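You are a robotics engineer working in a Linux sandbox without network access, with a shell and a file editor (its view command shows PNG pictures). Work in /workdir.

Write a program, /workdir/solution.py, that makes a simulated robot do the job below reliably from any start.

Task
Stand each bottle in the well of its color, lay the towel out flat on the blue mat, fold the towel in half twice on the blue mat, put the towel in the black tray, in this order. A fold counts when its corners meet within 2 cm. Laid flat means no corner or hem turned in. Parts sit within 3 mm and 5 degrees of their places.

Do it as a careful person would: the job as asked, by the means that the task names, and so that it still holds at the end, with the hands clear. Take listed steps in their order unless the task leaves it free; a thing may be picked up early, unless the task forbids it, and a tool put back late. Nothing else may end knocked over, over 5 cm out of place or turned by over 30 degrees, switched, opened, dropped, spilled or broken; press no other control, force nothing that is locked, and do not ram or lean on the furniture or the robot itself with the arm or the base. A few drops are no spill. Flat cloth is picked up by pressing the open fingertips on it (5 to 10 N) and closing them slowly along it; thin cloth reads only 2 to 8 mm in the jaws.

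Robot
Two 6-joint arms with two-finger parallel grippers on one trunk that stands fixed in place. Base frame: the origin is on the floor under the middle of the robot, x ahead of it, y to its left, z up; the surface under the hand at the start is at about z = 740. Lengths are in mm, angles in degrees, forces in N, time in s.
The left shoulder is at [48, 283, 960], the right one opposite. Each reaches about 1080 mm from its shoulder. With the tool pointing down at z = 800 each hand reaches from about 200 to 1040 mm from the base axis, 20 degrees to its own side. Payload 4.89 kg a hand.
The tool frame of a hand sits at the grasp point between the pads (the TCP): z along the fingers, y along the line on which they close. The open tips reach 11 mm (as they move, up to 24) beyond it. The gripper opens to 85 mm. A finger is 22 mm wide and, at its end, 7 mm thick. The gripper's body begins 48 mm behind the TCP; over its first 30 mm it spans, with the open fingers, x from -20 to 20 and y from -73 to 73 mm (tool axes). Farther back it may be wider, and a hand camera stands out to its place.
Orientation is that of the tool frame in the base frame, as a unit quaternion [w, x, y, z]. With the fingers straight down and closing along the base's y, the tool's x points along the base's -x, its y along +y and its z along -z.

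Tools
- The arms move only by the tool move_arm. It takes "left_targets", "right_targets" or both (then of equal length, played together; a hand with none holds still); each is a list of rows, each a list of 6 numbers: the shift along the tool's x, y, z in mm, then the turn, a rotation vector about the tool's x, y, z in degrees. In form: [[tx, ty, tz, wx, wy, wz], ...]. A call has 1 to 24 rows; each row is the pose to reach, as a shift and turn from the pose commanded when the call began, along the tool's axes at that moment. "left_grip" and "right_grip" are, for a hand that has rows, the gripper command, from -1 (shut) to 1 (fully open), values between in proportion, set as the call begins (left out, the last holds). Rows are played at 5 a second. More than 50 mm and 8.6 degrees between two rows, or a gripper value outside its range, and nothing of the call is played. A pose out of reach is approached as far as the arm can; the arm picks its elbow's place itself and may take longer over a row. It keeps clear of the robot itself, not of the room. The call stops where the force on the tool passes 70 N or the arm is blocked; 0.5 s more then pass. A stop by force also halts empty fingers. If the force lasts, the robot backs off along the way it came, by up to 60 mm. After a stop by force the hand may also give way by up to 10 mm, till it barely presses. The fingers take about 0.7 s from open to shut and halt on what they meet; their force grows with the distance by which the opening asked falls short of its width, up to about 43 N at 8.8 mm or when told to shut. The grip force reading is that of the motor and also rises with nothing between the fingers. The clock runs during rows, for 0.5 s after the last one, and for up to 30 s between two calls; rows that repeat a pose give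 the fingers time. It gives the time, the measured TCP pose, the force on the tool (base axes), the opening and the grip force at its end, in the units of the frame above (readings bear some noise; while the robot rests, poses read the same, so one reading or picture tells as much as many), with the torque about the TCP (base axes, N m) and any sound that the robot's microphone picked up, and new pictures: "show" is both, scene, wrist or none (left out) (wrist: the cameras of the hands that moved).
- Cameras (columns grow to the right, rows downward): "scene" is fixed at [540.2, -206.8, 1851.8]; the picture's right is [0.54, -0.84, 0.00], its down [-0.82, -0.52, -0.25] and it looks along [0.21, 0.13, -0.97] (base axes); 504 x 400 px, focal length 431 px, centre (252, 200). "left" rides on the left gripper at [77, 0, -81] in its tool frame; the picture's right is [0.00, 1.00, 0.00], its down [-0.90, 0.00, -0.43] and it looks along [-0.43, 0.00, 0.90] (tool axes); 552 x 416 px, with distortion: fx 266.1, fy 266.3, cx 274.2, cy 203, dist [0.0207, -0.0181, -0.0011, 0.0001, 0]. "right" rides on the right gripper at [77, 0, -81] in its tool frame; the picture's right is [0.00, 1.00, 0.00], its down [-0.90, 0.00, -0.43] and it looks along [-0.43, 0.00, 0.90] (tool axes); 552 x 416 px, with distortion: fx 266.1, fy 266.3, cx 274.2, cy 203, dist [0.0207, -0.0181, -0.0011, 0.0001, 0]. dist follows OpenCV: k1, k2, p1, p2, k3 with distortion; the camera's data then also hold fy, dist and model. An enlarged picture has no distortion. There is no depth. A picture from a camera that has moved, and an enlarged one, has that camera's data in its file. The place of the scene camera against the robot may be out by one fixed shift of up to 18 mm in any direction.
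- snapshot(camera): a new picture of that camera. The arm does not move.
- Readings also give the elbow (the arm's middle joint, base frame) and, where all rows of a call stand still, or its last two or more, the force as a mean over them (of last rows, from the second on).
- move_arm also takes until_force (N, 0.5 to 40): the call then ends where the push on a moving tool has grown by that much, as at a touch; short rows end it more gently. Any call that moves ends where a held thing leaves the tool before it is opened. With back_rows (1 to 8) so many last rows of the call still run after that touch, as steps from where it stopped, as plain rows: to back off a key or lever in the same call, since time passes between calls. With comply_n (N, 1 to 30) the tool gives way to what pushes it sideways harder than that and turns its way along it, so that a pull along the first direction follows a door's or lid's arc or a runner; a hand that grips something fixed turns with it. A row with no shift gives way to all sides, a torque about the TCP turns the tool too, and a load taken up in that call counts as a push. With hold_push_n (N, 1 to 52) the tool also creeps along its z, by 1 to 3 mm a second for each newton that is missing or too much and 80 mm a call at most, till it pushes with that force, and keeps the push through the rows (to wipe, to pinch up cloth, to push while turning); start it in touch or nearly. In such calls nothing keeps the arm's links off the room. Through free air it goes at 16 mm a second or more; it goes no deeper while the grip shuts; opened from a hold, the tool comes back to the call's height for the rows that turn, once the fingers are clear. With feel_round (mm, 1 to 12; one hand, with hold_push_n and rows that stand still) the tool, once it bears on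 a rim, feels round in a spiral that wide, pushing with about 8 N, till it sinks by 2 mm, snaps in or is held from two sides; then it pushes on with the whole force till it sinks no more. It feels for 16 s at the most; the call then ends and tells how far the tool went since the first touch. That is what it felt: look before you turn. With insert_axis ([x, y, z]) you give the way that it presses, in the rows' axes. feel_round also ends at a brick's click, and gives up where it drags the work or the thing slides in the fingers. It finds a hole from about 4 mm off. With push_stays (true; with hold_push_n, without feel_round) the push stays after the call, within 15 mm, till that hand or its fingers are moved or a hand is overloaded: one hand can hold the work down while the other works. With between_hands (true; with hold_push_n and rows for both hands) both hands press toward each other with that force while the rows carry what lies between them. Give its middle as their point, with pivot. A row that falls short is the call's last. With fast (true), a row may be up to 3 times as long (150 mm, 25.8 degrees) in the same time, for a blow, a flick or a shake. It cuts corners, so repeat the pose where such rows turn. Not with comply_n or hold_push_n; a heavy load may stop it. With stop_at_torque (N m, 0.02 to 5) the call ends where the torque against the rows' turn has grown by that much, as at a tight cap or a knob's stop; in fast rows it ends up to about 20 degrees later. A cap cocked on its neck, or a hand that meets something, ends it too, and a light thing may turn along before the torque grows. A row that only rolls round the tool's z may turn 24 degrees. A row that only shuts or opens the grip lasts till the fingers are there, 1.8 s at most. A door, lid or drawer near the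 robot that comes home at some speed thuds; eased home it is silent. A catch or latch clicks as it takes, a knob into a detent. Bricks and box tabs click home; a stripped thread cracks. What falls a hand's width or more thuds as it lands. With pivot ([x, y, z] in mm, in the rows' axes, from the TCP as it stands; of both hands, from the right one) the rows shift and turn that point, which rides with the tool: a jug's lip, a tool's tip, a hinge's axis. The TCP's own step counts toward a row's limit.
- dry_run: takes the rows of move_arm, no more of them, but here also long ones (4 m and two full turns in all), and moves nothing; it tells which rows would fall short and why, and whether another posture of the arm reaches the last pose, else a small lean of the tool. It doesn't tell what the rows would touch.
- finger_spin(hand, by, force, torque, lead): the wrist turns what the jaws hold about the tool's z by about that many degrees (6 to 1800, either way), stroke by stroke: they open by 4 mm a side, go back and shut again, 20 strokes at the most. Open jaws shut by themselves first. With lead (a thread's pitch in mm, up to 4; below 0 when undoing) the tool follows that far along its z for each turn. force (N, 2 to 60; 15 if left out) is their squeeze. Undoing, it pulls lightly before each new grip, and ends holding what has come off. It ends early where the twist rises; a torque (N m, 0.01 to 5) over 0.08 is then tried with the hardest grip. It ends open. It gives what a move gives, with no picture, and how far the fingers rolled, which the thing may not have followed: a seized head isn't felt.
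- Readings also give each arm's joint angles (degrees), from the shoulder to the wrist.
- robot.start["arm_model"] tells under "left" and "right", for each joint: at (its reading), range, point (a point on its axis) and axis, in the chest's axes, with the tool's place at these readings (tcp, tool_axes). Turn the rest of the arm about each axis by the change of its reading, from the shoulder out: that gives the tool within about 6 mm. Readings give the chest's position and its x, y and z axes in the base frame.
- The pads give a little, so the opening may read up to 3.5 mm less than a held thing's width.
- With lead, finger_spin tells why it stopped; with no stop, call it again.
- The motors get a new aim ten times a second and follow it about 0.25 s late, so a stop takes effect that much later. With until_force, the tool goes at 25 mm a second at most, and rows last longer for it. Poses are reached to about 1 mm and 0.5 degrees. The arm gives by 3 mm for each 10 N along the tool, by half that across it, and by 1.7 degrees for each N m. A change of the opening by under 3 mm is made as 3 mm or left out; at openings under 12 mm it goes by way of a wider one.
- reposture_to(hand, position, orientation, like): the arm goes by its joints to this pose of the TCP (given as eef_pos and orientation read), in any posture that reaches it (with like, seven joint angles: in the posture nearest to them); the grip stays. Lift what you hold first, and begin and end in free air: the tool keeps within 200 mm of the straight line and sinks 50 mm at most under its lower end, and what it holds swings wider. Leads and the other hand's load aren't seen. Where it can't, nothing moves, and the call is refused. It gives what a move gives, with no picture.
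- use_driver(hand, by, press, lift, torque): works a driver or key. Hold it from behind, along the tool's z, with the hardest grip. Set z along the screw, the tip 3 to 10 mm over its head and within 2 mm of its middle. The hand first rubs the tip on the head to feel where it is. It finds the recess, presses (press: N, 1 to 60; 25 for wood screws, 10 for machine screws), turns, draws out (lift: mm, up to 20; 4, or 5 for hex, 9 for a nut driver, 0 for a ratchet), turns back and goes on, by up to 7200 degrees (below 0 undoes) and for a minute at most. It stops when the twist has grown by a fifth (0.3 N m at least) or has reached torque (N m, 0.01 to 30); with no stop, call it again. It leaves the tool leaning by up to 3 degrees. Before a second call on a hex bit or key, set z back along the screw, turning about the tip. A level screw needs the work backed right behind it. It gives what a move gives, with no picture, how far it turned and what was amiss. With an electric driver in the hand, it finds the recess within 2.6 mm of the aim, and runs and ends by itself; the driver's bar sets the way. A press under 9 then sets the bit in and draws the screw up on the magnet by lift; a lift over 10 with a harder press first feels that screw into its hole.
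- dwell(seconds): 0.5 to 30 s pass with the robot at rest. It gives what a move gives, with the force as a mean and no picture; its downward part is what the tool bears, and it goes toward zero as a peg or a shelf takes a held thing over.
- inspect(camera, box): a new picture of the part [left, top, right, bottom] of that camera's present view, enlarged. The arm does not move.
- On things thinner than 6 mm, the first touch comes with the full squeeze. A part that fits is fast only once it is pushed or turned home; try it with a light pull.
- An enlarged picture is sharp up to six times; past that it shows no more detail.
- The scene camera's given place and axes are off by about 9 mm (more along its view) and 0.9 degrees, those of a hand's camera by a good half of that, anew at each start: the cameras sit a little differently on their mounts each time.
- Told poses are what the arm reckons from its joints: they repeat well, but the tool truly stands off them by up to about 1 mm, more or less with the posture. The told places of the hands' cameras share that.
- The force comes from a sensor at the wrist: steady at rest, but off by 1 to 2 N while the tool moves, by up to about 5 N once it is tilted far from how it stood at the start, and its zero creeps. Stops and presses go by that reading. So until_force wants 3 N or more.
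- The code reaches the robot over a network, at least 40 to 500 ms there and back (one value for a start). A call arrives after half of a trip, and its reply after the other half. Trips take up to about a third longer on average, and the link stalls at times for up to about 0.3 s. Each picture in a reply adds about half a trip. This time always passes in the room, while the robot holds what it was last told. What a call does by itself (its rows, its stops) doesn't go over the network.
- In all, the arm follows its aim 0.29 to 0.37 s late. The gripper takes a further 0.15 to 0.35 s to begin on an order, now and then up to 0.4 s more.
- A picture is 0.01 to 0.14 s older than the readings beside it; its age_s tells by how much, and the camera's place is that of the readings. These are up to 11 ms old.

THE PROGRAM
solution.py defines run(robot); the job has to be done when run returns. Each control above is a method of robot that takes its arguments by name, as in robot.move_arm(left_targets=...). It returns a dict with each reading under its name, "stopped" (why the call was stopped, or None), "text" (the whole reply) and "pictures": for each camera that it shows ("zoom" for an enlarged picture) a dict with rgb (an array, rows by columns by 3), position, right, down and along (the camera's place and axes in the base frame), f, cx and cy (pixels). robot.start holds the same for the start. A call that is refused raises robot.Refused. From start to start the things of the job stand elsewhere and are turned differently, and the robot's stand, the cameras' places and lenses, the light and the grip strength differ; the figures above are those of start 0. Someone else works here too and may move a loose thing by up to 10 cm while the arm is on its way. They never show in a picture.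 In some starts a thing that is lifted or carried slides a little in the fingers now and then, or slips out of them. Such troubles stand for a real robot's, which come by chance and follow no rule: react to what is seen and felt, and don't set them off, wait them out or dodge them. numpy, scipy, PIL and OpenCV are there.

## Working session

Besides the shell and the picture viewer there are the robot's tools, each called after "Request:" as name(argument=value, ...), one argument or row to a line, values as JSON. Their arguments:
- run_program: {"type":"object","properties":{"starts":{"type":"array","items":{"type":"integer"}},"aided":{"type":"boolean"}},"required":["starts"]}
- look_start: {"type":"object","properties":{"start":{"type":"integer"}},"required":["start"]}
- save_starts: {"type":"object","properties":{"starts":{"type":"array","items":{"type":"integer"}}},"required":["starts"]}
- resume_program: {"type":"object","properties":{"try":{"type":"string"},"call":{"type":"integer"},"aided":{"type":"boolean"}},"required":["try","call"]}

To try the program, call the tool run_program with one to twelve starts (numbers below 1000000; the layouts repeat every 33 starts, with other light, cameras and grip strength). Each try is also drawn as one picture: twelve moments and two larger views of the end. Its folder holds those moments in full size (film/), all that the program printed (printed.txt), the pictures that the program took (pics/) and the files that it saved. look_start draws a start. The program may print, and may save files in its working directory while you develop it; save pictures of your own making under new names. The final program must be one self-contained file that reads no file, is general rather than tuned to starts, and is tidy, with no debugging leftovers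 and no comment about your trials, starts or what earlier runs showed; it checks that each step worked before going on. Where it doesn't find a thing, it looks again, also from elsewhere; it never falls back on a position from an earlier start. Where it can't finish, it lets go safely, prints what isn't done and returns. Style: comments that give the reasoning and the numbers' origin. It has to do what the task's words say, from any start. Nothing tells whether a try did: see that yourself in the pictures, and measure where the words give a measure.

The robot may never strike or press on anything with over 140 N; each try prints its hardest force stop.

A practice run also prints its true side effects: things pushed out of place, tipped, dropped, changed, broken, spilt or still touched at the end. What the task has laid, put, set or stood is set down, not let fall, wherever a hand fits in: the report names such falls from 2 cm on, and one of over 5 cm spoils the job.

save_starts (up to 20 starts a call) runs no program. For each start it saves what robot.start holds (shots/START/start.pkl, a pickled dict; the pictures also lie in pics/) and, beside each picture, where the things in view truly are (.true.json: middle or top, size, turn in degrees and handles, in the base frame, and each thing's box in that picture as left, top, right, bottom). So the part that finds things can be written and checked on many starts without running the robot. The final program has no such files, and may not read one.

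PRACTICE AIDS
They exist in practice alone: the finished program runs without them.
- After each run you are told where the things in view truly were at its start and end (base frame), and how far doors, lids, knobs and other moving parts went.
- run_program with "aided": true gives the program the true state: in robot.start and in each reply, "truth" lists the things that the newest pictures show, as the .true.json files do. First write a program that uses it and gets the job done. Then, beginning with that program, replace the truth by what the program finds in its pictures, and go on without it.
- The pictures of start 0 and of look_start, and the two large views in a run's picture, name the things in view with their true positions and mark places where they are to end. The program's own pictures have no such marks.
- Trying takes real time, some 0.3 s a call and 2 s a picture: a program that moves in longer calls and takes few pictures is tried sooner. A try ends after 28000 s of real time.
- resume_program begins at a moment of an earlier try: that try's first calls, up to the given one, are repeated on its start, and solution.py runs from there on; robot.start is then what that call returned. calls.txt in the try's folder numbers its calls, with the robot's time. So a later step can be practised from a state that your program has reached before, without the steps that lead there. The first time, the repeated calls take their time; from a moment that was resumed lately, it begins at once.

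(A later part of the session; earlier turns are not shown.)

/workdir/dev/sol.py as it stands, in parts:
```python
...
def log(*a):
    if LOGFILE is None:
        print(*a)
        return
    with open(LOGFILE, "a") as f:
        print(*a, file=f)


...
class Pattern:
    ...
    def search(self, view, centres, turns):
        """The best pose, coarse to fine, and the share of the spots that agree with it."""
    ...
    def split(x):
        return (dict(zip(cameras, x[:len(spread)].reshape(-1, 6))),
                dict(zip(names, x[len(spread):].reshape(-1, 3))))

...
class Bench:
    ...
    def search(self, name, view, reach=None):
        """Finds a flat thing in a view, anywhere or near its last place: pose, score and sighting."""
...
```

```bash
cd /workdir/dev; cat parts/70_spread.py parts/75_hem.py
```

```text
# ---------------------------------------------------------------- step 2: opening the towel out

class Spreader:
    """Gravity sorts the towel out. Hung from one corner, its lowest point is the opposite one;
    stretched between those two and laid down, it shows the other two; and hung from the ends of
    a long hem, it can be laid open. How far the hands get apart tells which corners they hold."""

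    INSET = 33.0        # of the pinch on a tip of the heap
    HANG_Z = 1045.0     # the towel then hangs just clear of the table

    def __init__(self, cloth):
        self.cloth, self.bench, self.body = cloth, cloth.bench, cloth.body
        self.yaws = {}      # at which each hand's corner points to the other hand
        self.used = {}      # how much of the long hem each hand's pinch takes up
        self.failed = []    # tips that could not be got hold of since the towel last moved
        self.twisted = False

    # ---- corners

    def grip(self, hand, corner):
        """Square to a hem if it is a clean corner, else across the tip, or askew where room or reach
        want it. Returns the pose, and the option with the length of hem that it uses; or None."""
        ways = [(self.INSET * corner.inward, heading(corner.inward) + skew, 40 + abs(skew), corner.inward, 40.0)
                for skew in around(45, 15)]
        if corner.score > 0.5:
            ways += [(END * corner.hem + DEEP * corner.short_hem, heading(corner.hem), 0, corner.hem, END),
                     (END * corner.short_hem + DEEP * corner.hem, heading(corner.short_hem), 10, corner.hem, FLAP + PINCH)]
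        options = [(corner.point + offset, yaw + flip, cost, wrap(-90 * SIDE[hand] - heading(body)), used)
                   for offset, yaw, cost, body, used in ways for flip in (0, 180)]
        return self.cloth.best_touch(hand, sorted(options, key=lambda option: option[2]), PINCH)

    def long_hem(self, outline):
        """Two of the towel's own corners whose long hems run toward each other, or None.
        The far hem is preferred: laid from it, the towel is turned over, and corners that
        curl under then curl up, which does no harm in folding."""
        best, best_score = None, 0.5
        for left, right in itertools.permutations(outline.corners, 2):
            line = right.point - left.point
            if (line[1] < 0 and 290 < np.linalg.norm(line) < 410 and left.across @ right.across > 0
                    and min(unit(line) @ left.hem, -unit(line) @ right.hem) > 0.75):
                score = min(left.score, right.score) * np.interp(np.linalg.norm(line), [290, 385], [0.6, 1.0])
                score *= 1.3 if score > 0.7 and left.across[0] < 0 else 1.0
                if score > best_score and self.grip("left", left) and self.grip("right", right):
                    best, best_score = {"left": left, "right": right}, score
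        return best

    def take(self, corners):
        """Pinches a corner with each of these hands, after a near look at it."""
        self.failed += [corner.point for corner in corners.values()]
        grips = {hand: self.grip(hand, corner) for hand, corner in corners.items()}
        if not all(grips.values()):
            raise Spoiled("a corner is out of reach")
        self.cloth.approach({hand: pose for hand, (pose, _) in grips.items()}, PINCH)
        for hand, corner in corners.items():
            seen, spot = self.cloth.corner_seen(hand, corner, 25), grips[hand][1][0]
            if seen:
                grips[hand] = self.grip(hand, seen) or grips[hand]
            elif not self.cloth.outline(self.body.view(hand), spot, 100).covers(spot):
                raise Spoiled("the towel has been moved")
            _, yaw, _, turn, self.used[hand] = grips[hand][1]
            self.yaws[hand] = yaw + turn
        self.cloth.pinch({hand: pose for hand, (pose, _) in grips.items()}, PINCH)

    def holding_at(self, hand, xy, z):
        return self.body.arms[hand].leaning(at_height(xy, z), self.yaws[hand])

    def spread_to(self, stations, span):
        """Ways for both hands, `span` apart along y, through stations (x, y from the mat's middle, z)."""
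        return {hand: [self.holding_at(hand, self.cloth.mat + [x, y + SIDE[hand] * span / 2], z) for x, y, z in stations]
                for hand in HANDS}

    # ---- moves

    def open_heap(self, outline):
        """Starts from the likeliest corner that the left hand reaches."""
        def promise(corner):    # a tip that stands out from the heap is likely to lie in one layer
            tried = sum(dist(corner.point, point) < 25 for point in self.failed)
            return corner.score + dist(corner.point, outline.centre) / 300 - corner.angle / 400 - tried

        corner = next((c for c in sorted(outline.corners, key=promise, reverse=True) if self.grip("left", c)), None)
        if corner is None:
            return self.fetch(outline)
        self.bench.park(["right"])
        for left_to_try in (3, 2, 1, 0):
            self.take({"left": corner})
            corner, length = self.draw_out()
            # Only from one corner to the opposite one is the towel this long; an end that shows
            # as a clean corner needs less proof.
            if length > (400 if corner.score > 0.7 else 422) or not left_to_try:
                break
            self.cloth.let_go(["left"])
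        self.take({"right": corner})
        self.lay_open()

    def lay_again(self, outline):
        self.take(self.long_hem(outline))
        self.lay_open()

    def draw_out(self):
        """The left hand hangs the towel up and lays it out along y, drawing it 25 mm farther than
        it can be long, so that the end lies flat. Returns that end and its distance."""
        start = np.array([self.cloth.mat[0] - 45, max(self.cloth.mat[1] - 60, -120)])
        lift = [self.cloth.shifted_tips(by * UP)["left"] for by in (40, 200)]
        self.cloth.carry({"left": lift + [self.holding_at("left", start + [0, y], 1190) for y in (250, 0)]}, step=35, rest=3)
        self.cloth.carry({"left": [self.holding_at("left", start + [0, y], z)
                                   for y, z in ((15, 1140), (230, 880), (400, 785), (480, 762))]}, step=30)
        self.failed, self.twisted = [], False
        outline, tip = self.cloth.look(), self.body.pose("left").tip[:2]
        ends = [corner for corner in outline.corners if corner.point[1] < tip[1] - 150]
        if not ends:
            raise Spoiled("the towel did not hang out")
        end = max(ends, key=lambda corner: dist(corner.point, tip) + 40 * corner.score)
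        log("drawn", round(dist(end.point, tip)), round(end.score, 2))  #DEV
        return end, dist(end.point, tip)

    def fetch(self, outline):
        """The right hand brings a towel that lies beyond the left one's reach back to the mat."""
        self.bench.park(["left"])
        pose = self.cloth.touch_pose("right", outline.points.mean(0), PINCH)
        if not pose:
            raise GiveUp("the towel lies out of reach")
        self.cloth.approach({"right": pose}, PINCH, look=False)
        self.cloth.pinch({"right": pose}, PINCH)
        self.cloth.put_down(on_mat=True)

    def lay_open(self):
        """Changes corners till the hands hold a long hem, and lays the towel down from it."""
        for _ in range(3):
            span = self.stretch()
            log("expected", TOWEL_SIZE[1] - sum(self.used.values()))  #DEV
            if abs(span + sum(self.used.values()) - TOWEL_SIZE[1]) < 21:
                return self.lay_over_edge(span)
            self.change_corner(span)
        raise Spoiled("no long hem was got hold of")

    def lay_over_edge(self, span):
        """The free hem meets the mat first, and the hands draw toward the robot, some 70 mm farther
        than the towel hangs, which drags it smooth. On the table the pinches would leave the held
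        hem pleated or tucked under; so it is let go past the near edge, where it hangs straight."""
        edge = self.bench.near_edge - self.cloth.mat[0]
        way = self.spread_to([(edge + x, ASIDE, z) for x, z in (
            (300, self.HANG_Z), (300, 1000), (285, 965), (120, 820), (40, 775), (-25, 760))], span)
        self.cloth.carry({hand: path[:1] for hand, path in way.items()}, step=30, rest=4)
        self.cloth.carry({hand: path[1:] for hand, path in way.items()}, step=24)
        # Lying open, four fifths of it are on the table. A twisted one would slide off.
        self.twisted = self.cloth.look().area < 0.55 * TOWEL_SIZE.prod()
        if self.twisted:
            raise Spoiled("the towel does not lie open")
        self.cloth.let_go(HANDS, 30.0)

    def stretch(self):
        """Lifts the towel and draws the hands apart till it pulls. Returns their distance."""
        middle = [(-40, 70, self.HANG_Z)]
        # Rising by different ways, the hands must not get farther apart than they are.
        lift, up = self.cloth.shifted_tips(110 * UP), self.spread_to(middle, min(self.cloth.span() - 25, 380))
        self.cloth.carry({hand: [lift[hand], *up[hand]] for hand in HANDS}, step=30, rest=2)
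        return self.cloth.pull_taut(self.spread_to(middle, 520))

    def change_corner(self, span):
        """Lays the towel down toward the robot, so that its free corners trail. The long hem of
        each runs to one of the hands: that hand holds on, and the other takes the corner.
        The corner of the upper layer is best, as the lower one would twist the towel."""
        self.cloth.carry(self.spread_to([(65, 90, 1000), (55, 90, 940), (-70, 90, 810), (-150, 90, 758)], span), step=25)
        outline, choices = self.cloth.look(), []
        for corner, (keeper, taker) in itertools.product(outline.corners, (HANDS, HANDS[::-1])):
            line = self.body.pose(keeper).tip[:2] - corner.point
            length = np.linalg.norm(line)
            if corner.score > 0.35 and 270 < length < 410 and unit(line) @ corner.hem > 0.7 and self.grip(taker, corner):
                choices.append((corner.score + outline.stripe_runs_on(corner) - abs(length - 355) / 100, taker, corner))
        log("choices", [(round(c[0], 2), c[1], c[2].point) for c in choices])  #DEV
        if not choices:
            raise Spoiled("no free corner shows")
        _, taker, corner = max(choices, key=lambda choice: choice[0])
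        self.cloth.let_go([taker])
        self.take({taker: corner})
# ---------------------------------------------------------------- judging and finishing the flat towel

class Smoother:
    """Tells whether the towel lies flat, and draws it from the table's edge onto the mat."""

    def __init__(self, cloth):
        self.cloth, self.bench, self.body = cloth, cloth.bench, cloth.body

    @staticmethod
    def sides(corners):
        """Lengths of the right, far, left and near side, less what they are on a flat towel."""
        return np.array([dist(corners[k].point, corners[(k + 1) % 4].point) - TOWEL_SIZE[k % 2] for k in range(4)])

    def is_open(self, outline):
        """All four corners show, and it lies on the mat: the rest can be wiped out."""
        corners = outline.four_corners()
        return (min(corner.score for corner in corners) > 0.5 and outline.area > 0.85 * TOWEL_SIZE.prod()
                and (np.abs(self.sides(corners)) < 40).all() and abs(outline.box()[0][2]) < 12
                and self.on_mat(outline))

    def is_flat(self, outline):
        """A corner or hem that is turned in takes away a sharp, striped corner or at least 15 mm
        of the towel's length or breadth. A smooth one measures 98 % of its area."""
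        corners = outline.four_corners()
        return (self.is_open(outline) and min(corner.score for corner in corners) > 0.7
                and self.sides(corners).min() > -12 and (outline.extents() - TOWEL_SIZE).min() > -14
                and outline.area > 0.96 * TOWEL_SIZE.prod())

    @staticmethod
    def curls_under(outline):
        """A far corner that stands on its tip draws back from its place, and would fold in between the halves."""
        return any(dist(corner.point, proper) > 8 for corner, proper in zip(outline.four_corners()[1:3], outline.box_corners()[1:3]))

    def on_mat(self, outline):
        return self.bench.inside("mat", MAT_SIZE, outline.points).all()

    def wants_drawing(self, outline):
        """It lies open, but not yet all on the mat."""
        return outline.box()[1][1] > 0.75 * TOWEL_SIZE[1] and (
            self.cloth.overhangs(outline) or outline.area > 0.93 * TOWEL_SIZE.prod() and not self.on_mat(outline))

    def draw_onto_mat(self, outline):
        """Presses the shut fingertips on the two far corners and slides them to their places. The
        fingers hold the cloth better than the mat does, and the rest of the towel trails behind."""
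        far = {}
        for hand, corner, proper in zip(("right", "left"), outline.four_corners()[1:3], outline.box_corners()[1:3]):
            blunt = corner.score < 0.7 and dist(corner.point, proper) < 35
            far[hand] = (proper, np.array([32, 42])) if blunt else (corner.point, np.array([16, 24]))
        half = dist(far["left"][0], far["right"][0]) / 2
        strokes = {}
        for hand, (point, inset) in far.items():
            goal = self.cloth.mat + [NEAR + TOWEL_SIZE[0], ASIDE + SIDE[hand] * (half + 2)]
            best = self.cloth.best_touch(hand, [(goal - inset * [1, SIDE[hand]], yaw, 0, 0) for yaw in around(30, 30)], 0.0)
            if not best:
                raise Spoiled("the far hem is out of reach")
            strokes[hand] = best[0].shifted(at_height(point - goal, 0.0)), goal - point
        log("wipe", [s for _, s in strokes.values()])  #DEV
        self.cloth.approach({hand: pose for hand, (pose, _) in strokes.items()}, 0.0)
        for hand, (pose, _) in strokes.items():
            self.check_under(hand, pose)
        self.cloth.wipe(strokes)

    def turned_corners(self, outline):
        """Where an otherwise flat towel lacks a corner: its proper place, and the way inward."""
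        if outline.area < 0.96 * TOWEL_SIZE.prod() or (outline.extents() - TOWEL_SIZE).min() < -14:
            return []
        corners = outline.four_corners()
        shortest = np.minimum(self.sides(corners), np.roll(self.sides(corners), 1))
        inward = polar(outline.box()[0][2] + np.array([45, 135, -135, -45]))
        return [(proper, way) for corner, proper, short, way in zip(corners, outline.box_corners(), shortest, inward)
                if corner.score <= 0.7 or short <= -12 and dist(corner.point, proper) > 12]

    def turn_back(self, outline):
        """The shut fingertips skim outward over a turned-up corner, which tips it back, and then
        press out its crease; that runs about 17 mm from the tip. A corner that does not come
        out is turned under, and pressing would only fix it there."""
        for proper, inward in self.turned_corners(outline):
            hand = "left" if inward[1] < 0 else "right"
            crease, run_up = proper + 16 * inward, at_height(40 * inward, 0.0)
            best = self.cloth.best_touch(hand, [(crease, heading(inward) + turn, 0, 0) for turn in (90, -90)], 0.0)
            if not best:
                raise Spoiled("a turned corner is out of reach")
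            start = best[0].shifted(run_up)
            self.bench.park([other for other in HANDS if other != hand])
            self.cloth.approach({hand: start}, 0.0)
            self.check_under(hand, start)
            self.cloth.touch({hand: start}, 4.0)
            skimming = self.body.pose(hand).shifted(3 * UP)
            self.body.move({hand: [skimming, skimming.shifted(-run_up)]}, step=6, rest=1)
            self.cloth.withdraw([hand], rest=1, show="wrist")
            peek(self.body, "skimmed")  #DEV
            seen = self.cloth.corner_seen(hand, Corner(proper, inward, inward, 90.0, 0.0), 15)
            if seen and seen.score > 0.5:
                self.cloth.touch({hand: best[0]}, 12.0)
                self.cloth.withdraw([hand])

    def check_under(self, hand, pose):
        if not self.cloth.outline(self.body.view(hand), pose.tip[:2], 100).covers(pose.tip[:2]):
            raise Spoiled("the towel has been moved")
```

```bash
cd /workdir/dev; cat parts/80_fold.py parts/85_tray.py parts/90_run.py
```

```text
# ---------------------------------------------------------------- step 3: the two folds

AHEAD, LEFTWARD = np.eye(2)


def fills(outline, size, under, over):
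    """Whether the outline is a full rectangle of about this size. Layers that lie 20 mm
    apart make it 10 mm larger, or as much smaller where the fold has not been laid flat."""
    excess = outline.extents() - size
    log("fills", excess.min(0), np.median(excess, 0), excess.max(0), outline.box()[1] - size, round(outline.area / np.prod(size), 3))  #DEV
    return bool((excess > -np.array(under)).all() and (excess < over).all() and outline.area > 0.88 * np.prod(size))


class FirstFold:
    """Pinched up at both ends of its short middle line and lifted, the towel hangs in two equal
    halves, and is laid down like a sheet. Its corners are never touched. It is laid so that its
    near end juts out over the table's edge, where the fingers can take both layers by their faces."""

    JUT = 18.0          # twice as much droops and doubles up in the fingers
    NEAR_INSET, FAR_INSET = 10.0, 22.0     # of the leaning fingers' lowest edges, their near ones
    BIAS = 2.0          # toward the upper half, which gains twice that when the pinches open
    # A wide pinch, or two at once, can buckle the cloth into two ridges; a narrow one raises a
    # single ridge, which the second hand then finds between its fingers.
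    WIDTH, LAG = 41.0, 2
    # Stations of the pinches: way still to go to the left, height over the mat, swing of the hands.
    # 176 mm hang down; a draw half as long again pulls the lower half taut.
    WAY = ((270, 215, 0), (245, 170, 0), (135, 75, -12), (60, 28, -12), (0, 13, -12))

    def __init__(self, cloth):
        self.cloth, self.bench, self.body = cloth, cloth.bench, cloth.body

    def is_done(self, outline):
        on_table = TOWEL_SIZE[0] - self.JUT - 4
        return self.cloth.overhangs(outline) and fills(outline, np.array([on_table, TOWEL_SIZE[1] / 2]), (12, 16), (10, 12))

    def grips(self, near, far, tilt):
        along = unit(far - near)
        spots = {"right": far - self.FAR_INSET * along, "left": near + self.NEAR_INSET * along}
        return {hand: edge_pose(spots[hand] - self.BIAS * left_of(along), MAT_Z + LAYER, along, tilt, self.WIDTH) for hand in HANDS}

    def lean(self, near, far):
        """How far the right hand has to lean to reach the far hem. The left one leans as much,
        or the wrists would come too near each other."""
        for tilt in range(12, 50, 2):
            if all(self.cloth.fits(hand, pose, self.WIDTH) > 5 for hand, pose in self.grips(near, far, tilt).items()):
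                log("tilt", tilt)  #DEV
                return tilt
        raise Spoiled("the far hem is out of reach")

    def hem_middle(self, hand, middle, outward):
        """The middle of a long hem as this hand's camera shows it."""
        inner = middle - 35 * outward
        outline = self.cloth.outline(self.body.view(hand), inner, 260)
        sides = outline and [outline.side_at(inner, way * left_of(outward), 15) for way in (-1, 1)]
        hem = outline and [outline.side_at(inner + way * 70 * left_of(outward), outward, 25) for way in (-1, 1)]
        log("hem middle", hand, middle, sides, hem)  #DEV
        if outline and all(point is not None for point in sides + hem):
            seen = np.mean(sides, 0) + outward * ((np.mean(hem, 0) - inner) @ outward)
            if dist(seen, middle) < 12:
                return seen
        raise Spoiled("the towel has been moved")

    def course(self, turn, stations):
        """The hands' ways when they turn the line between them back by `turn` and carry the near
        one through the stations (point, swing about that line). A hand that would fall short
        swings as much less or more as it takes."""
        poses = {hand: self.body.pose(hand) for hand in HANDS}
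        near = poses["left"].tip
        square, paths = rotation(-turn * UP), {hand: [] for hand in HANDS}
        for (hand, pose), (point, wanted) in itertools.product(poses.items(), stations):
            tip = point + at_height(square @ (pose.tip - near), 0.0)
            options = [Pose.with_tip(tip, rotation([wanted + more, 0, 0]) @ square @ pose.axes) for more in sorted(around(50, 2), key=abs)]
            step = next((option for option in options if self.body.arms[hand].reaches(option)), None)
            if step is None:
                raise Spoiled("the fold is out of reach")
            paths[hand].append(step)
        log("swing", {h: [round(float(np.degrees(np.arcsin(p.axes[1, 2])))) for p in path] for h, path in paths.items()})  #DEV
        return paths

    def place(self):
        """The y of the halved towel's middle: where both hands reach alike, yet on the mat, and so far
        from the bottles that the right hand's camera passes them in the second fold."""
        return float(np.clip(max(0.0, self.bench.poses["caddy"][1] + 320), *(self.cloth.mat[1] + np.array([-112, 112]))))

    def run(self, outline):
        near_right, far_right, far_left, near_left = (corner.point for corner in outline.four_corners())
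        near, far = (near_right + near_left) / 2, (far_right + far_left) / 2
        self.cloth.approach(self.grips(near, far, self.lean(near, far)), self.WIDTH, above=140)
        along = unit(far - near)
        near, far = self.hem_middle("left", near, -along), self.hem_middle("right", far, along)
        self.cloth.pinch(self.grips(near, far, self.lean(near, far)), self.WIDTH, self.LAG)
        shot(self.body, "pinched")  #DEV

        along, tip = unit(far - near), self.body.pose("left").tip
        x = self.bench.near_edge - self.JUT + (tip[:2] - near) @ along
        y = self.place() + TOWEL_SIZE[1] / 4 - 18
        stations = [(at_height(tip[:2] - 30 * AHEAD, MAT_Z + 110), 0)] + [
            (np.array([x, y - back, MAT_Z + z]), swing) for back, z, swing in self.WAY]
        paths = self.course(heading(along), stations)
        self.cloth.carry({hand: path[:2] for hand, path in paths.items()}, step=22, rest=4)
        peek(self.body, "hanging")  #DEV
        self.cloth.carry({hand: path[2:] for hand, path in paths.items()}, step=16, rest=1)
        peek(self.body, "down")  #DEV
        self.cloth.release(HANDS, LEFTWARD, 30.0, then=((-12, 20), (-36, 22)))


class SecondFold:
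    """Both hands take the end that juts out, and carry it over to the far end."""

    PITCH = 72.0        # of the fingers from the vertical when they take the end
    TOE_IN = 16.0       # keeps the wrists apart
    INSET = 18.0        # of the fingers' middles from the sides
    HIGH, SHORT, WIDE = 14.0, 9.0, 60.0

    def __init__(self, cloth):
        self.cloth, self.bench, self.body = cloth, cloth.bench, cloth.body

    @staticmethod
    def is_done(outline):
        """The four corners now lie at the far right, and the top one must not be turned up."""
        turn = outline.box()[0][2]
        log("shade", outline.shade_at(outline.box_corners()[1], polar(turn + 90), -polar(turn)))  #DEV
        return (fills(outline, TOWEL_SIZE / 2, (14, 18), (16, 14)) and abs(turn) < 20
                and outline.shade_at(outline.box_corners()[1], polar(turn + 90), -polar(turn)) > 0.9)

    def pose(self, hand, tip, pitch):
        """With the camera on the outside. A hand that would fall short leans forward."""
        for more in range(0, 30, 2):
            axes = rotation([0, 90 - pitch - more, 0]) @ rotation(-SIDE[hand] * self.TOE_IN * UP) @ tool_axes(-90 * SIDE[hand], 90, 0)
            pose = Pose.with_tip(np.array(tip, float), axes)
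            if self.body.arms[hand].reaches(pose):
                break
        if more: log("lean", hand, pitch + more)  #DEV
        return pose

    def run(self, outline):
        edge, middle = self.bench.near_edge, outline.centre[1]
        ys = {hand: outline.side_at(np.array([edge + 25, middle]), SIDE[hand] * LEFTWARD)[1] - SIDE[hand] * self.INSET for hand in HANDS}
        far = {hand: outline.side_at(np.array([edge + 150, (2 * ys[hand] + middle) / 3]), AHEAD, 20)[0] for hand in HANDS}
        skew = np.mean([outline.side_at(np.array([far[hand] - 20, middle]), SIDE[hand] * LEFTWARD)[1] - ys[hand] for hand in HANDS])
        log("ys", ys, "far", far, "skew", skew)  #DEV

        def at_edge(*stations):
            return {hand: [self.pose(hand, (edge + x, ys[hand], TABLE_Z + z), pitch) for x, z, pitch in stations] for hand in HANDS}

        # The fingers reach 14 mm farther shut than open; they are to end 5 mm short of the table.
        self.bench.travel({hand: path[0] for hand, path in at_edge((-35, 90, 45)).items()}, height=900.0,
                          widths=dict.fromkeys(HANDS, OPEN), rest=1, show="wrist")
        for hand in HANDS:
            self.cloth.confirm(hand, [[far[hand], ys[hand]], [edge + 25, ys[hand] + SIDE[hand] * self.INSET]])
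        if self.body.move(at_edge((-27, -4, self.PITCH), (7, -4, self.PITCH)), step=15, rest=1):
            raise Spoiled("the hands did not get to the towel's end")
        self.body.move(at_edge((-1, 3, self.PITCH)), widths=dict.fromkeys(HANDS, 45.0))
        self.cloth.holding |= set(HANDS)
        self.body.move(at_edge((-5, 3, self.PITCH)), rest=3, widths=dict.fromkeys(HANDS, 0.0))
        peek(self.body, "gripped")  #DEV
        self.cloth.check_hold("the fingers did not get both layers", 1.5)

        def over(*stations):
            """Through stations given in arm's lengths from the middle line; the bend there takes up some cloth."""
            paths = {}
            for hand in HANDS:
                line = far[hand] - TOWEL_SIZE[0] / 2
                length = line - (edge - 5) - self.SHORT
                paths[hand] = [self.pose(hand, (line + share * length, ys[hand] + skew * (share + 1) / 2, MAT_Z + z), pitch)
                               for share, z, pitch in stations]
            return paths

        self.cloth.carry(over((-0.88, 42, 50), (-0.5, 82, 25), (0, 98, 0), (0.5, 75, -10)), step=14)
        self.cloth.carry(over((0.85, 35, -10), (1, self.HIGH, -10)), step=10, rest=2)
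        peek(self.body, "down")  #DEV
        self.cloth.release(HANDS, AHEAD, self.WIDE)
# ---------------------------------------------------------------- step 4: into the tray

class Packer:
    """Hung from one hand, the folded towel would droop and its layers fan out, and the left hand does
    not reach the tray. So it is towed like a sledge, by the corner where both folds meet. That is the
    towel's own middle: all layers are pulled alike, and the swept-back sides ride up over the rim.
    A towed sheet swings about a point behind the grip, as a trailer does about its axle, and the
    way is planned for that point."""

    INSET, DEPTH = 20.0, 18.0   # of the grip from the first fold and from the second
    WIDTH = DEPTH + 8
    SLOPE, PUSH = 10.0, 5.0     # the outer finger bears on the mat while the inner one rests on four layers
    TRAIL, LOW = 140.0, 35.0    # from the axle to the grip, and the grip's height, on the mat
    RADIUS = 60.0               # in a tighter turn the inner side rolls under
    # In the tray (across: away from the robot; along: toward the mat). Towed by a corner, the towel
    # is 245 mm broad: its far side ends up just inside the rim, and its near side passes the caddy.
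    AXLE, LAST_GRIP = np.array([-40.0, 60.0]), np.array([56.0, -84.0])

    def __init__(self, cloth):
        self.cloth, self.bench, self.body = cloth, cloth.bench, cloth.body

    def run(self, outline):
        self.bench.check_tray(self.body.view("scene"))
        self.run_in(self.turn_round(self.grip(outline)))

    def grip(self, outline):
        """Gathers up the corner. The hand follows its closing fingers so that the inner one stays
        put, or that would drag the top layer along. Returns the heading from the middle to the grip."""
        pose, _ = outline.box()
        inward = polar(pose[2])
        first_fold = outline.side_at(pose[:2] - 40 * inward, left_of(inward), 20)
        edge = outline.side_at(first_fold - self.INSET * left_of(inward), -inward, 12)
        axes = tool_axes(pose[2] + 90, self.SLOPE, pose[2])
        middle = at_height(edge + (self.DEPTH - self.WIDTH / 2) * inward, MAT_Z + 1 + (self.WIDTH / 2 + 7) * abs(axes[2, 1]))
        grip = Pose(middle - tip_reach(self.WIDTH) * axes[:, 2], axes)
        if self.cloth.fits("right", grip, self.WIDTH) < 5:
            raise Spoiled("the folded towel is out of reach")
        self.cloth.approach({"right": grip}, self.WIDTH)
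        self.cloth.confirm("right", [edge - 60 * left_of(inward), first_fold])
        self.cloth.touch({"right": grip}, self.PUSH)
        self.cloth.holding.add("right")
        start = self.body.pose("right")
        for opening in np.linspace(self.WIDTH, 0, 4)[1:]:
            aim = start.shifted(at_height(inward * (self.WIDTH - max(opening, 4)) / 2, 0.0))
            self.body.move({"right": aim.raised_to(self.body.pose("right").point[2])}, rest=1,
                           widths={"right": opening}, hold_push_n=self.PUSH)
        self.cloth.carry({"right": self.body.pose("right").shifted(10 * UP)}, step=6, rest=1)
        peek(self.body, f"scooped w{self.body.width('right')}")  #DEV
        return heading(self.body.pose("right").tip[:2] - pose[:2]) % 360

    def tow(self, direction, way, trail):
        """Leads the axle, `trail` behind the grip and now heading in `direction`, along a way of
        (point, heading, height of the grip over the table). The hand leans only as reach wants it."""
        arm, path = self.body.arms["right"], []
        for axle, new, z in way:
            tip = at_height(axle + trail * polar(new), TABLE_Z + z)
            axes = rotation((new - direction) * UP) @ self.body.pose("right").axes
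            outward = at_height(-left_of(unit((tip - arm.base)[:2])), 0.0)
            poses = [Pose.with_tip(tip, rotation(outward * lean) @ axes) for lean in range(0, 62, 2)]
            pose = next((pose for pose in poses if arm.reaches(pose)), arm.nearest(poses[-1]))
            if self.bench.clearance(pose.point + hand_points(5) @ pose.axes.T) < 3:
                raise Spoiled("there is no room to tow the towel")
            path.append(pose)
        self.cloth.carry({"right": path}, step=13, rest=1)

    def in_tray(self, point):
        x, y, turn = self.bench.poses["tray"]
        return placed(point, np.array([x, y, wrap(turn, 180)]))

    def turn_round(self, direction):
        """The corner points away from the tray, and the caddy bars the short way round. So the towel goes
        straight on and then clockwise round the mat's middle, till it heads for the tray."""
        centre = self.body.pose("right").tip[:2] - self.TRAIL * polar(direction) - self.RADIUS * left_of(polar(direction))
        centre += max((self.cloth.mat[0] - centre[0]) / polar(direction)[0], 0.0) * polar(direction)
        ahead = self.in_tray(self.AXLE) - centre
        last = heading(ahead) - np.degrees(np.arcsin(self.RADIUS / np.linalg.norm(ahead))) + 4
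        self.tow(direction, [(centre + self.RADIUS * left_of(polar(angle)), angle, self.LOW)
                             for angle in np.linspace(direction, last, 17)], self.TRAIL)
        peek(self.body, "turned")  #DEV
        return last

    def run_in(self, direction):
        """Up over the rim, and a last swing about the axle, which lays the towel square."""
        trail = dist(self.AXLE, self.LAST_GRIP)     # longer than before, as the rim lifts the front
        start = self.body.pose("right").tip[:2] - trail * polar(direction)
        self.bench.check_tray(self.body.view("scene"))
        axle, last_grip = self.in_tray(self.AXLE), self.in_tray(self.LAST_GRIP)
        run = heading(axle - start)
        log("direction", direction, run, heading(last_grip - axle), start, axle)  #DEV
        way = [(axle - rest * polar(run), run, z) for rest, z in
               ((min(330, 0.8 * dist(start, axle)), self.LOW), (250, 62), (110, 62), (0, 45))]
        way += [(axle, run + share * (heading(last_grip - axle) - run), z) for share, z in
                ((0.25, 45), (0.5, 45), (0.7, 41), (0.85, 31), (1, 18))]
        self.tow(direction, way, trail)
        snap(self.body, "right", "in the tray")  #DEV
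        self.cloth.release(["right"], polar(wrap(self.bench.poses["tray"][2], 180)), self.WIDTH)

    def is_done(self):
        """It lies within the rim and is about as large as before: no layer has slid out or flapped open.
        What rests on the rim is higher than the rest, and so seems to be up to 12 mm farther out."""
        tray = self.bench.poses["tray"]
        view = self.bench.look_from({"right": (tray[0] + 10, tray[1], 960, 0)})["right"]
        outline = self.cloth.outline(view, tray[:2], 220, z=TRAY_FLOOR_Z + 10)
        noted(outline)  #DEV
        log("inside", outline and [round(self.bench.inside("tray", TRAY_SIZE, outline.points, m).mean(), 2) for m in (0, 8, 16)])  #DEV
        return bool(outline and 0.19 < outline.area / TOWEL_SIZE.prod() < 0.29
                    and self.bench.inside("tray", TRAY_SIZE, outline.points, 16).mean() > 0.88)
# ---------------------------------------------------------------- the whole job

class TowelJob:
    """Looks at the towel before every move and does the next step only if the last one shows as
    done. Whatever goes wrong, it starts over by laying the towel flat."""

    ROUNDS = 50

    def __init__(self, bench):
        self.cloth = cloth = Cloth(bench)
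        self.spreader, self.smoother, self.packer = Spreader(cloth), Smoother(cloth), Packer(cloth)
        first, second = FirstFold(cloth), SecondFold(cloth)
        # Each step: its name, what the towel has to look like before it, and its move.
        self.steps = [("fold the towel in half", self.lies_flat, first.run),
                      ("fold it a second time", first.is_done, second.run),
                      ("put it in the tray", second.is_done, self.packer.run)]
        self.next = 0       # the step that is due if the last move has worked
        self.undone = ["lay the towel flat"] + [name for name, _, _ in self.steps]
        self.moves = []     # names of all moves begun

    def run(self):
        for _ in range(self.ROUNDS):
            try:
                if self.next == len(self.steps) and self.packer.is_done():
                    self.undone = []
                    return
                self.advance(self.cloth.look())
            except Spoiled as trouble:
                log("SPOILED", trouble)  #DEV
                if self.cloth.holding:
                    self.next = 0
                    self.cloth.put_down()
        raise GiveUp("too many tries")

    def repeats(self, name, times):
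        return self.moves[-times:] == [name] * times

    def lately(self):
        """The mild remedies that have been tried since the last other move."""
        return list(itertools.takewhile(lambda name: name in ("draw", "turn back", "lay"), reversed(self.moves)))

    def lies_flat(self, outline):
        """A corner that merely curls is worth laying the towel again, but not more than twice."""
        return self.smoother.is_flat(outline) and not (
            self.smoother.curls_under(outline) and self.lately().count("lay") < 2 and self.spreader.long_hem(outline))

    def advance(self, outline):
        names = [name for name, _, _ in self.steps]
        for index in sorted({self.next % len(self.steps), 0}, reverse=True):
            name, is_ready, move = self.steps[index]
            if is_ready(outline) and not self.repeats(name, 3):
                self.next, self.undone, then = index, names[index:], index + 1
                break
        else:
            name, move = self.remedy(outline)
            self.next, self.undone, then = 0, ["lay the towel flat"] + names, 0
        log("== step", name, f"#{_CALLS[0]}")  #DEV
        STEP_HOOK(self)  #DEV
        self.moves.append(name)
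        move(outline)
        self.next = then

    def remedy(self, outline):
        """The mildest way to get the towel flat that its state allows, unless that has just failed twice."""
        turned_in = self.smoother.turned_corners(outline)
        if self.smoother.wants_drawing(outline) and not self.repeats("draw", 2) and not (turned_in and self.repeats("turn back", 1)):
            return "draw", self.smoother.draw_onto_mat
        if turned_in and not self.repeats("turn back", 2):
            return "turn back", self.smoother.turn_back
        if self.lately().count("lay") < 2 and not self.spreader.twisted and self.spreader.long_hem(outline):
            return "lay", self.spreader.lay_again
        return "open", self.spreader.open_heap


def finish_safely(bench, job):
    """Lets down whatever is held and takes the hands out of the way, as far as the robot allows."""
    for step in (job.cloth.put_down, bench.park):
        try:
            step()
        except bench.body.robot.Refused as refusal:
            print("A last move was refused:", refusal)


def run(robot):
    robot = Spy(robot)  #DEV
    bench = Bench(Body(robot))
    sorter, job = BottleSorter(bench), TowelJob(bench)
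    try:
        bench.survey()
        sorter.run()
        dump_bench(bench)  #DEV
        log("== bottles done", bench.astray(), f"#{_CALLS[0]}")  #DEV
        job.run()
        log("== all done", f"#{_CALLS[0]}")  #DEV
        sorter.run()
    except (GiveUp, robot.Refused) as trouble:
        print("Giving up:", trouble)
    finish_safely(bench, job)
    missing = [f"stand the {COLOR_NAMES[color]} bottle in its well" for color in bench.astray()] + job.undone
    print("Not done: " + "; ".join(missing) if missing else "All done.")
```

```bash
cd /workdir/runs; for d in 090_start*; do echo -n "$d: "; python3 - $d <<'E'
import sys,re
L=open(sys.argv[1]+'/log.txt').read().split('\n')
out=[]
for i,l in enumerate(L):
    if l.startswith('choices'):
        m=re.search(r'v(\d+) area ([\d.]+) open ([\d.]+)',L[i-1])
        if m: out.append('C%s:%s/%s(%d)'%(*m.groups(),l.count('array')))
    m=re.search(r'look no truth v(\d+) area ([\d.]+) open ([\d.]+)',l)
    if m and i+1<len(L) and ("'left_grip': -0.29" in L[i+1] or 'does not lie open' in L[i+1]):
        out.append('E%s:%s/%s'%m.groups()+('!' if 'does not' in L[i+1] else ''))
print(' '.join(out))
E
done; cat /workdir/dev/raw.py | head -30
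```

```text
090_start20: C51:0.581/0.74(2) E54:0.663/0.93
090_start21: C58:0.477/0.80(2) E61:0.627/0.89 C88:0.441/0.88(2) E91:0.423/0.97! C108:0.446/0.80(2) E111:0.672/0.94 C138:0.426/0.85(2) E141:0.657/0.92 E155:0.709/0.94
090_start22: C50:0.393/0.89(2) E53:0.590/0.97 C68:0.456/0.94(2) E71:0.628/0.89
090_start23: C42:0.449/0.87(2) E45:0.714/0.97
090_start24: C47:0.447/0.80(2) E50:0.644/0.98
090_start25: C45:0.467/0.92(2) E48:0.712/0.97
090_start26: C50:0.442/0.79(3) C53:0.682/0.72(1) C56:0.428/0.85(2) C74:0.402/0.78(2) E78:0.632/0.91
090_start27: C48:0.448/0.87(3) E51:0.701/0.96
090_start28: C50:0.397/0.47(2) E53:0.172/0.72! C61:0.355/0.44(2) E64:0.366/0.65! C72:0.289/0.38(1) E75:0.083/0.67! C83:0.319/0.45(1) E86:0.127/0.74! C109:0.438/0.44(0)
090_start29: C42:0.470/0.75(2) C45:0.728/0.71(0) C53:0.455/0.81(1) C68:0.439/0.69(2) E71:0.551/0.89 C81:0.768/0.74(0) E87:0.687/0.96
090_start30: C95:0.409/0.86(2) E98:0.697/0.98
090_start31: C53:0.406/0.84(1) E60:0.681/0.96
# raw.py run cols scale n n n ... [box=l,t,r,b]: the program's own pictures
import sys,pickle,numpy as np,cv2
a=[x for x in sys.argv[4:] if '=' not in x]; box=[x for x in sys.argv[4:] if '=' in x]
ims=[]
for n in a:
    run,n=n.split(':') if ':' in n else (sys.argv[1],n)
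    run=run if 'start' in run else '%s_start%s'%tuple(run.split('s'))
    im=pickle.load(open(f'../runs/{run}/v{int(n):03d}.pkl','rb'))['picture']['rgb'][...,:3]
    if box: l,t,r,b=map(int,box[0][4:].split(',')); im=im[t:b,l:r]
    s=float(sys.argv[3]); im=cv2.resize(np.ascontiguousarray(im),None,fx=s,fy=s,interpolation=cv2.INTER_CUBIC)
    if ims: im=cv2.resize(im,ims[0].shape[1::-1])
    cv2.putText(im,f'{run[:3]}s{run[9:]}:{n}',(3,12),0,0.42,(255,255,0),1); ims.append(im)
c=int(sys.argv[2])
while len(ims)%c: ims.append(np.zeros_like(ims[0]))
cv2.imwrite('../pics/m.png',np.vstack([np.hstack(ims[i:i+c]) for i in range(0,len(ims),c)])[...,::-1])
```

```bash
cd /workdir/dev; python3 raw.py x 3 0.9 090s28:49 090s28:50 090s28:52 090s28:53 090s28:63 090s28:64; grep -n "view 49\|view 52\|view 63" -B2 ../runs/090_start28/log.txt | cut -c1-260; grep -n "" ../runs/090_start28/calls.txt | sed -n 1,3p
```

```text
229-expected 342.0
230-  [#104 338.2s/513] L[663.5 247.4 783. ] e[-0.1  2.1  0. ] F[ 0.  -1.6  0.5] w2.8 R[ 662.5 -195.   783.7] e[-1.1  0.   0.7] F[ 0.4  1.9 -0.1] w2.8  
231:  view 49 scene
--
250-  [#118 376.9s/636] L[ 878.2  128.4 1069.4] e[ 0.7  0.8 -0.2] F[-0.6 -0.5  0. ] w2.8 R[ 879.3 -232.8 1069.3] e[-0.2 -0.5 -0.6] F[-0.5  2.2  0.2] w2.5  
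251-  [#119 382.4s/656] L[557.4 124.9 783.8] e[ 0.8 -1.3 -1.2] F[0.3 0.  0. ] w2.8 R[ 558.6 -229.7  784.3] e[ 2.   2.2 -0.7] F[-0.2  0.9  0.7] w2.5  
252:  view 52 scene
--
318-  [#168 522.0s/1121] L[ 876.9  133.  1069.6] e[-0.6 -0.3 -0. ] F[-0.7  0.1  0.1] w4.0 R[ 879.6 -237.2 1069.8] e[ 0.1  0.8 -0.1] F[-0.7  1.8 -0.4] w2.8  
319-  [#169 527.5s/1143] L[556.6 132.1 784.6] e[-0.   0.2 -0.4] F[0.  0.3 0.2] w4.0 R[ 556.4 -237.   786. ] e[-0.2  0.6  1. ] F[-0.5  0.7 -0.3] w3.1  
320:  view 63 scene
1:1 3.7 s move_arm
2:2 10.1 s move_arm
3:3 15.0 s move_arm
```

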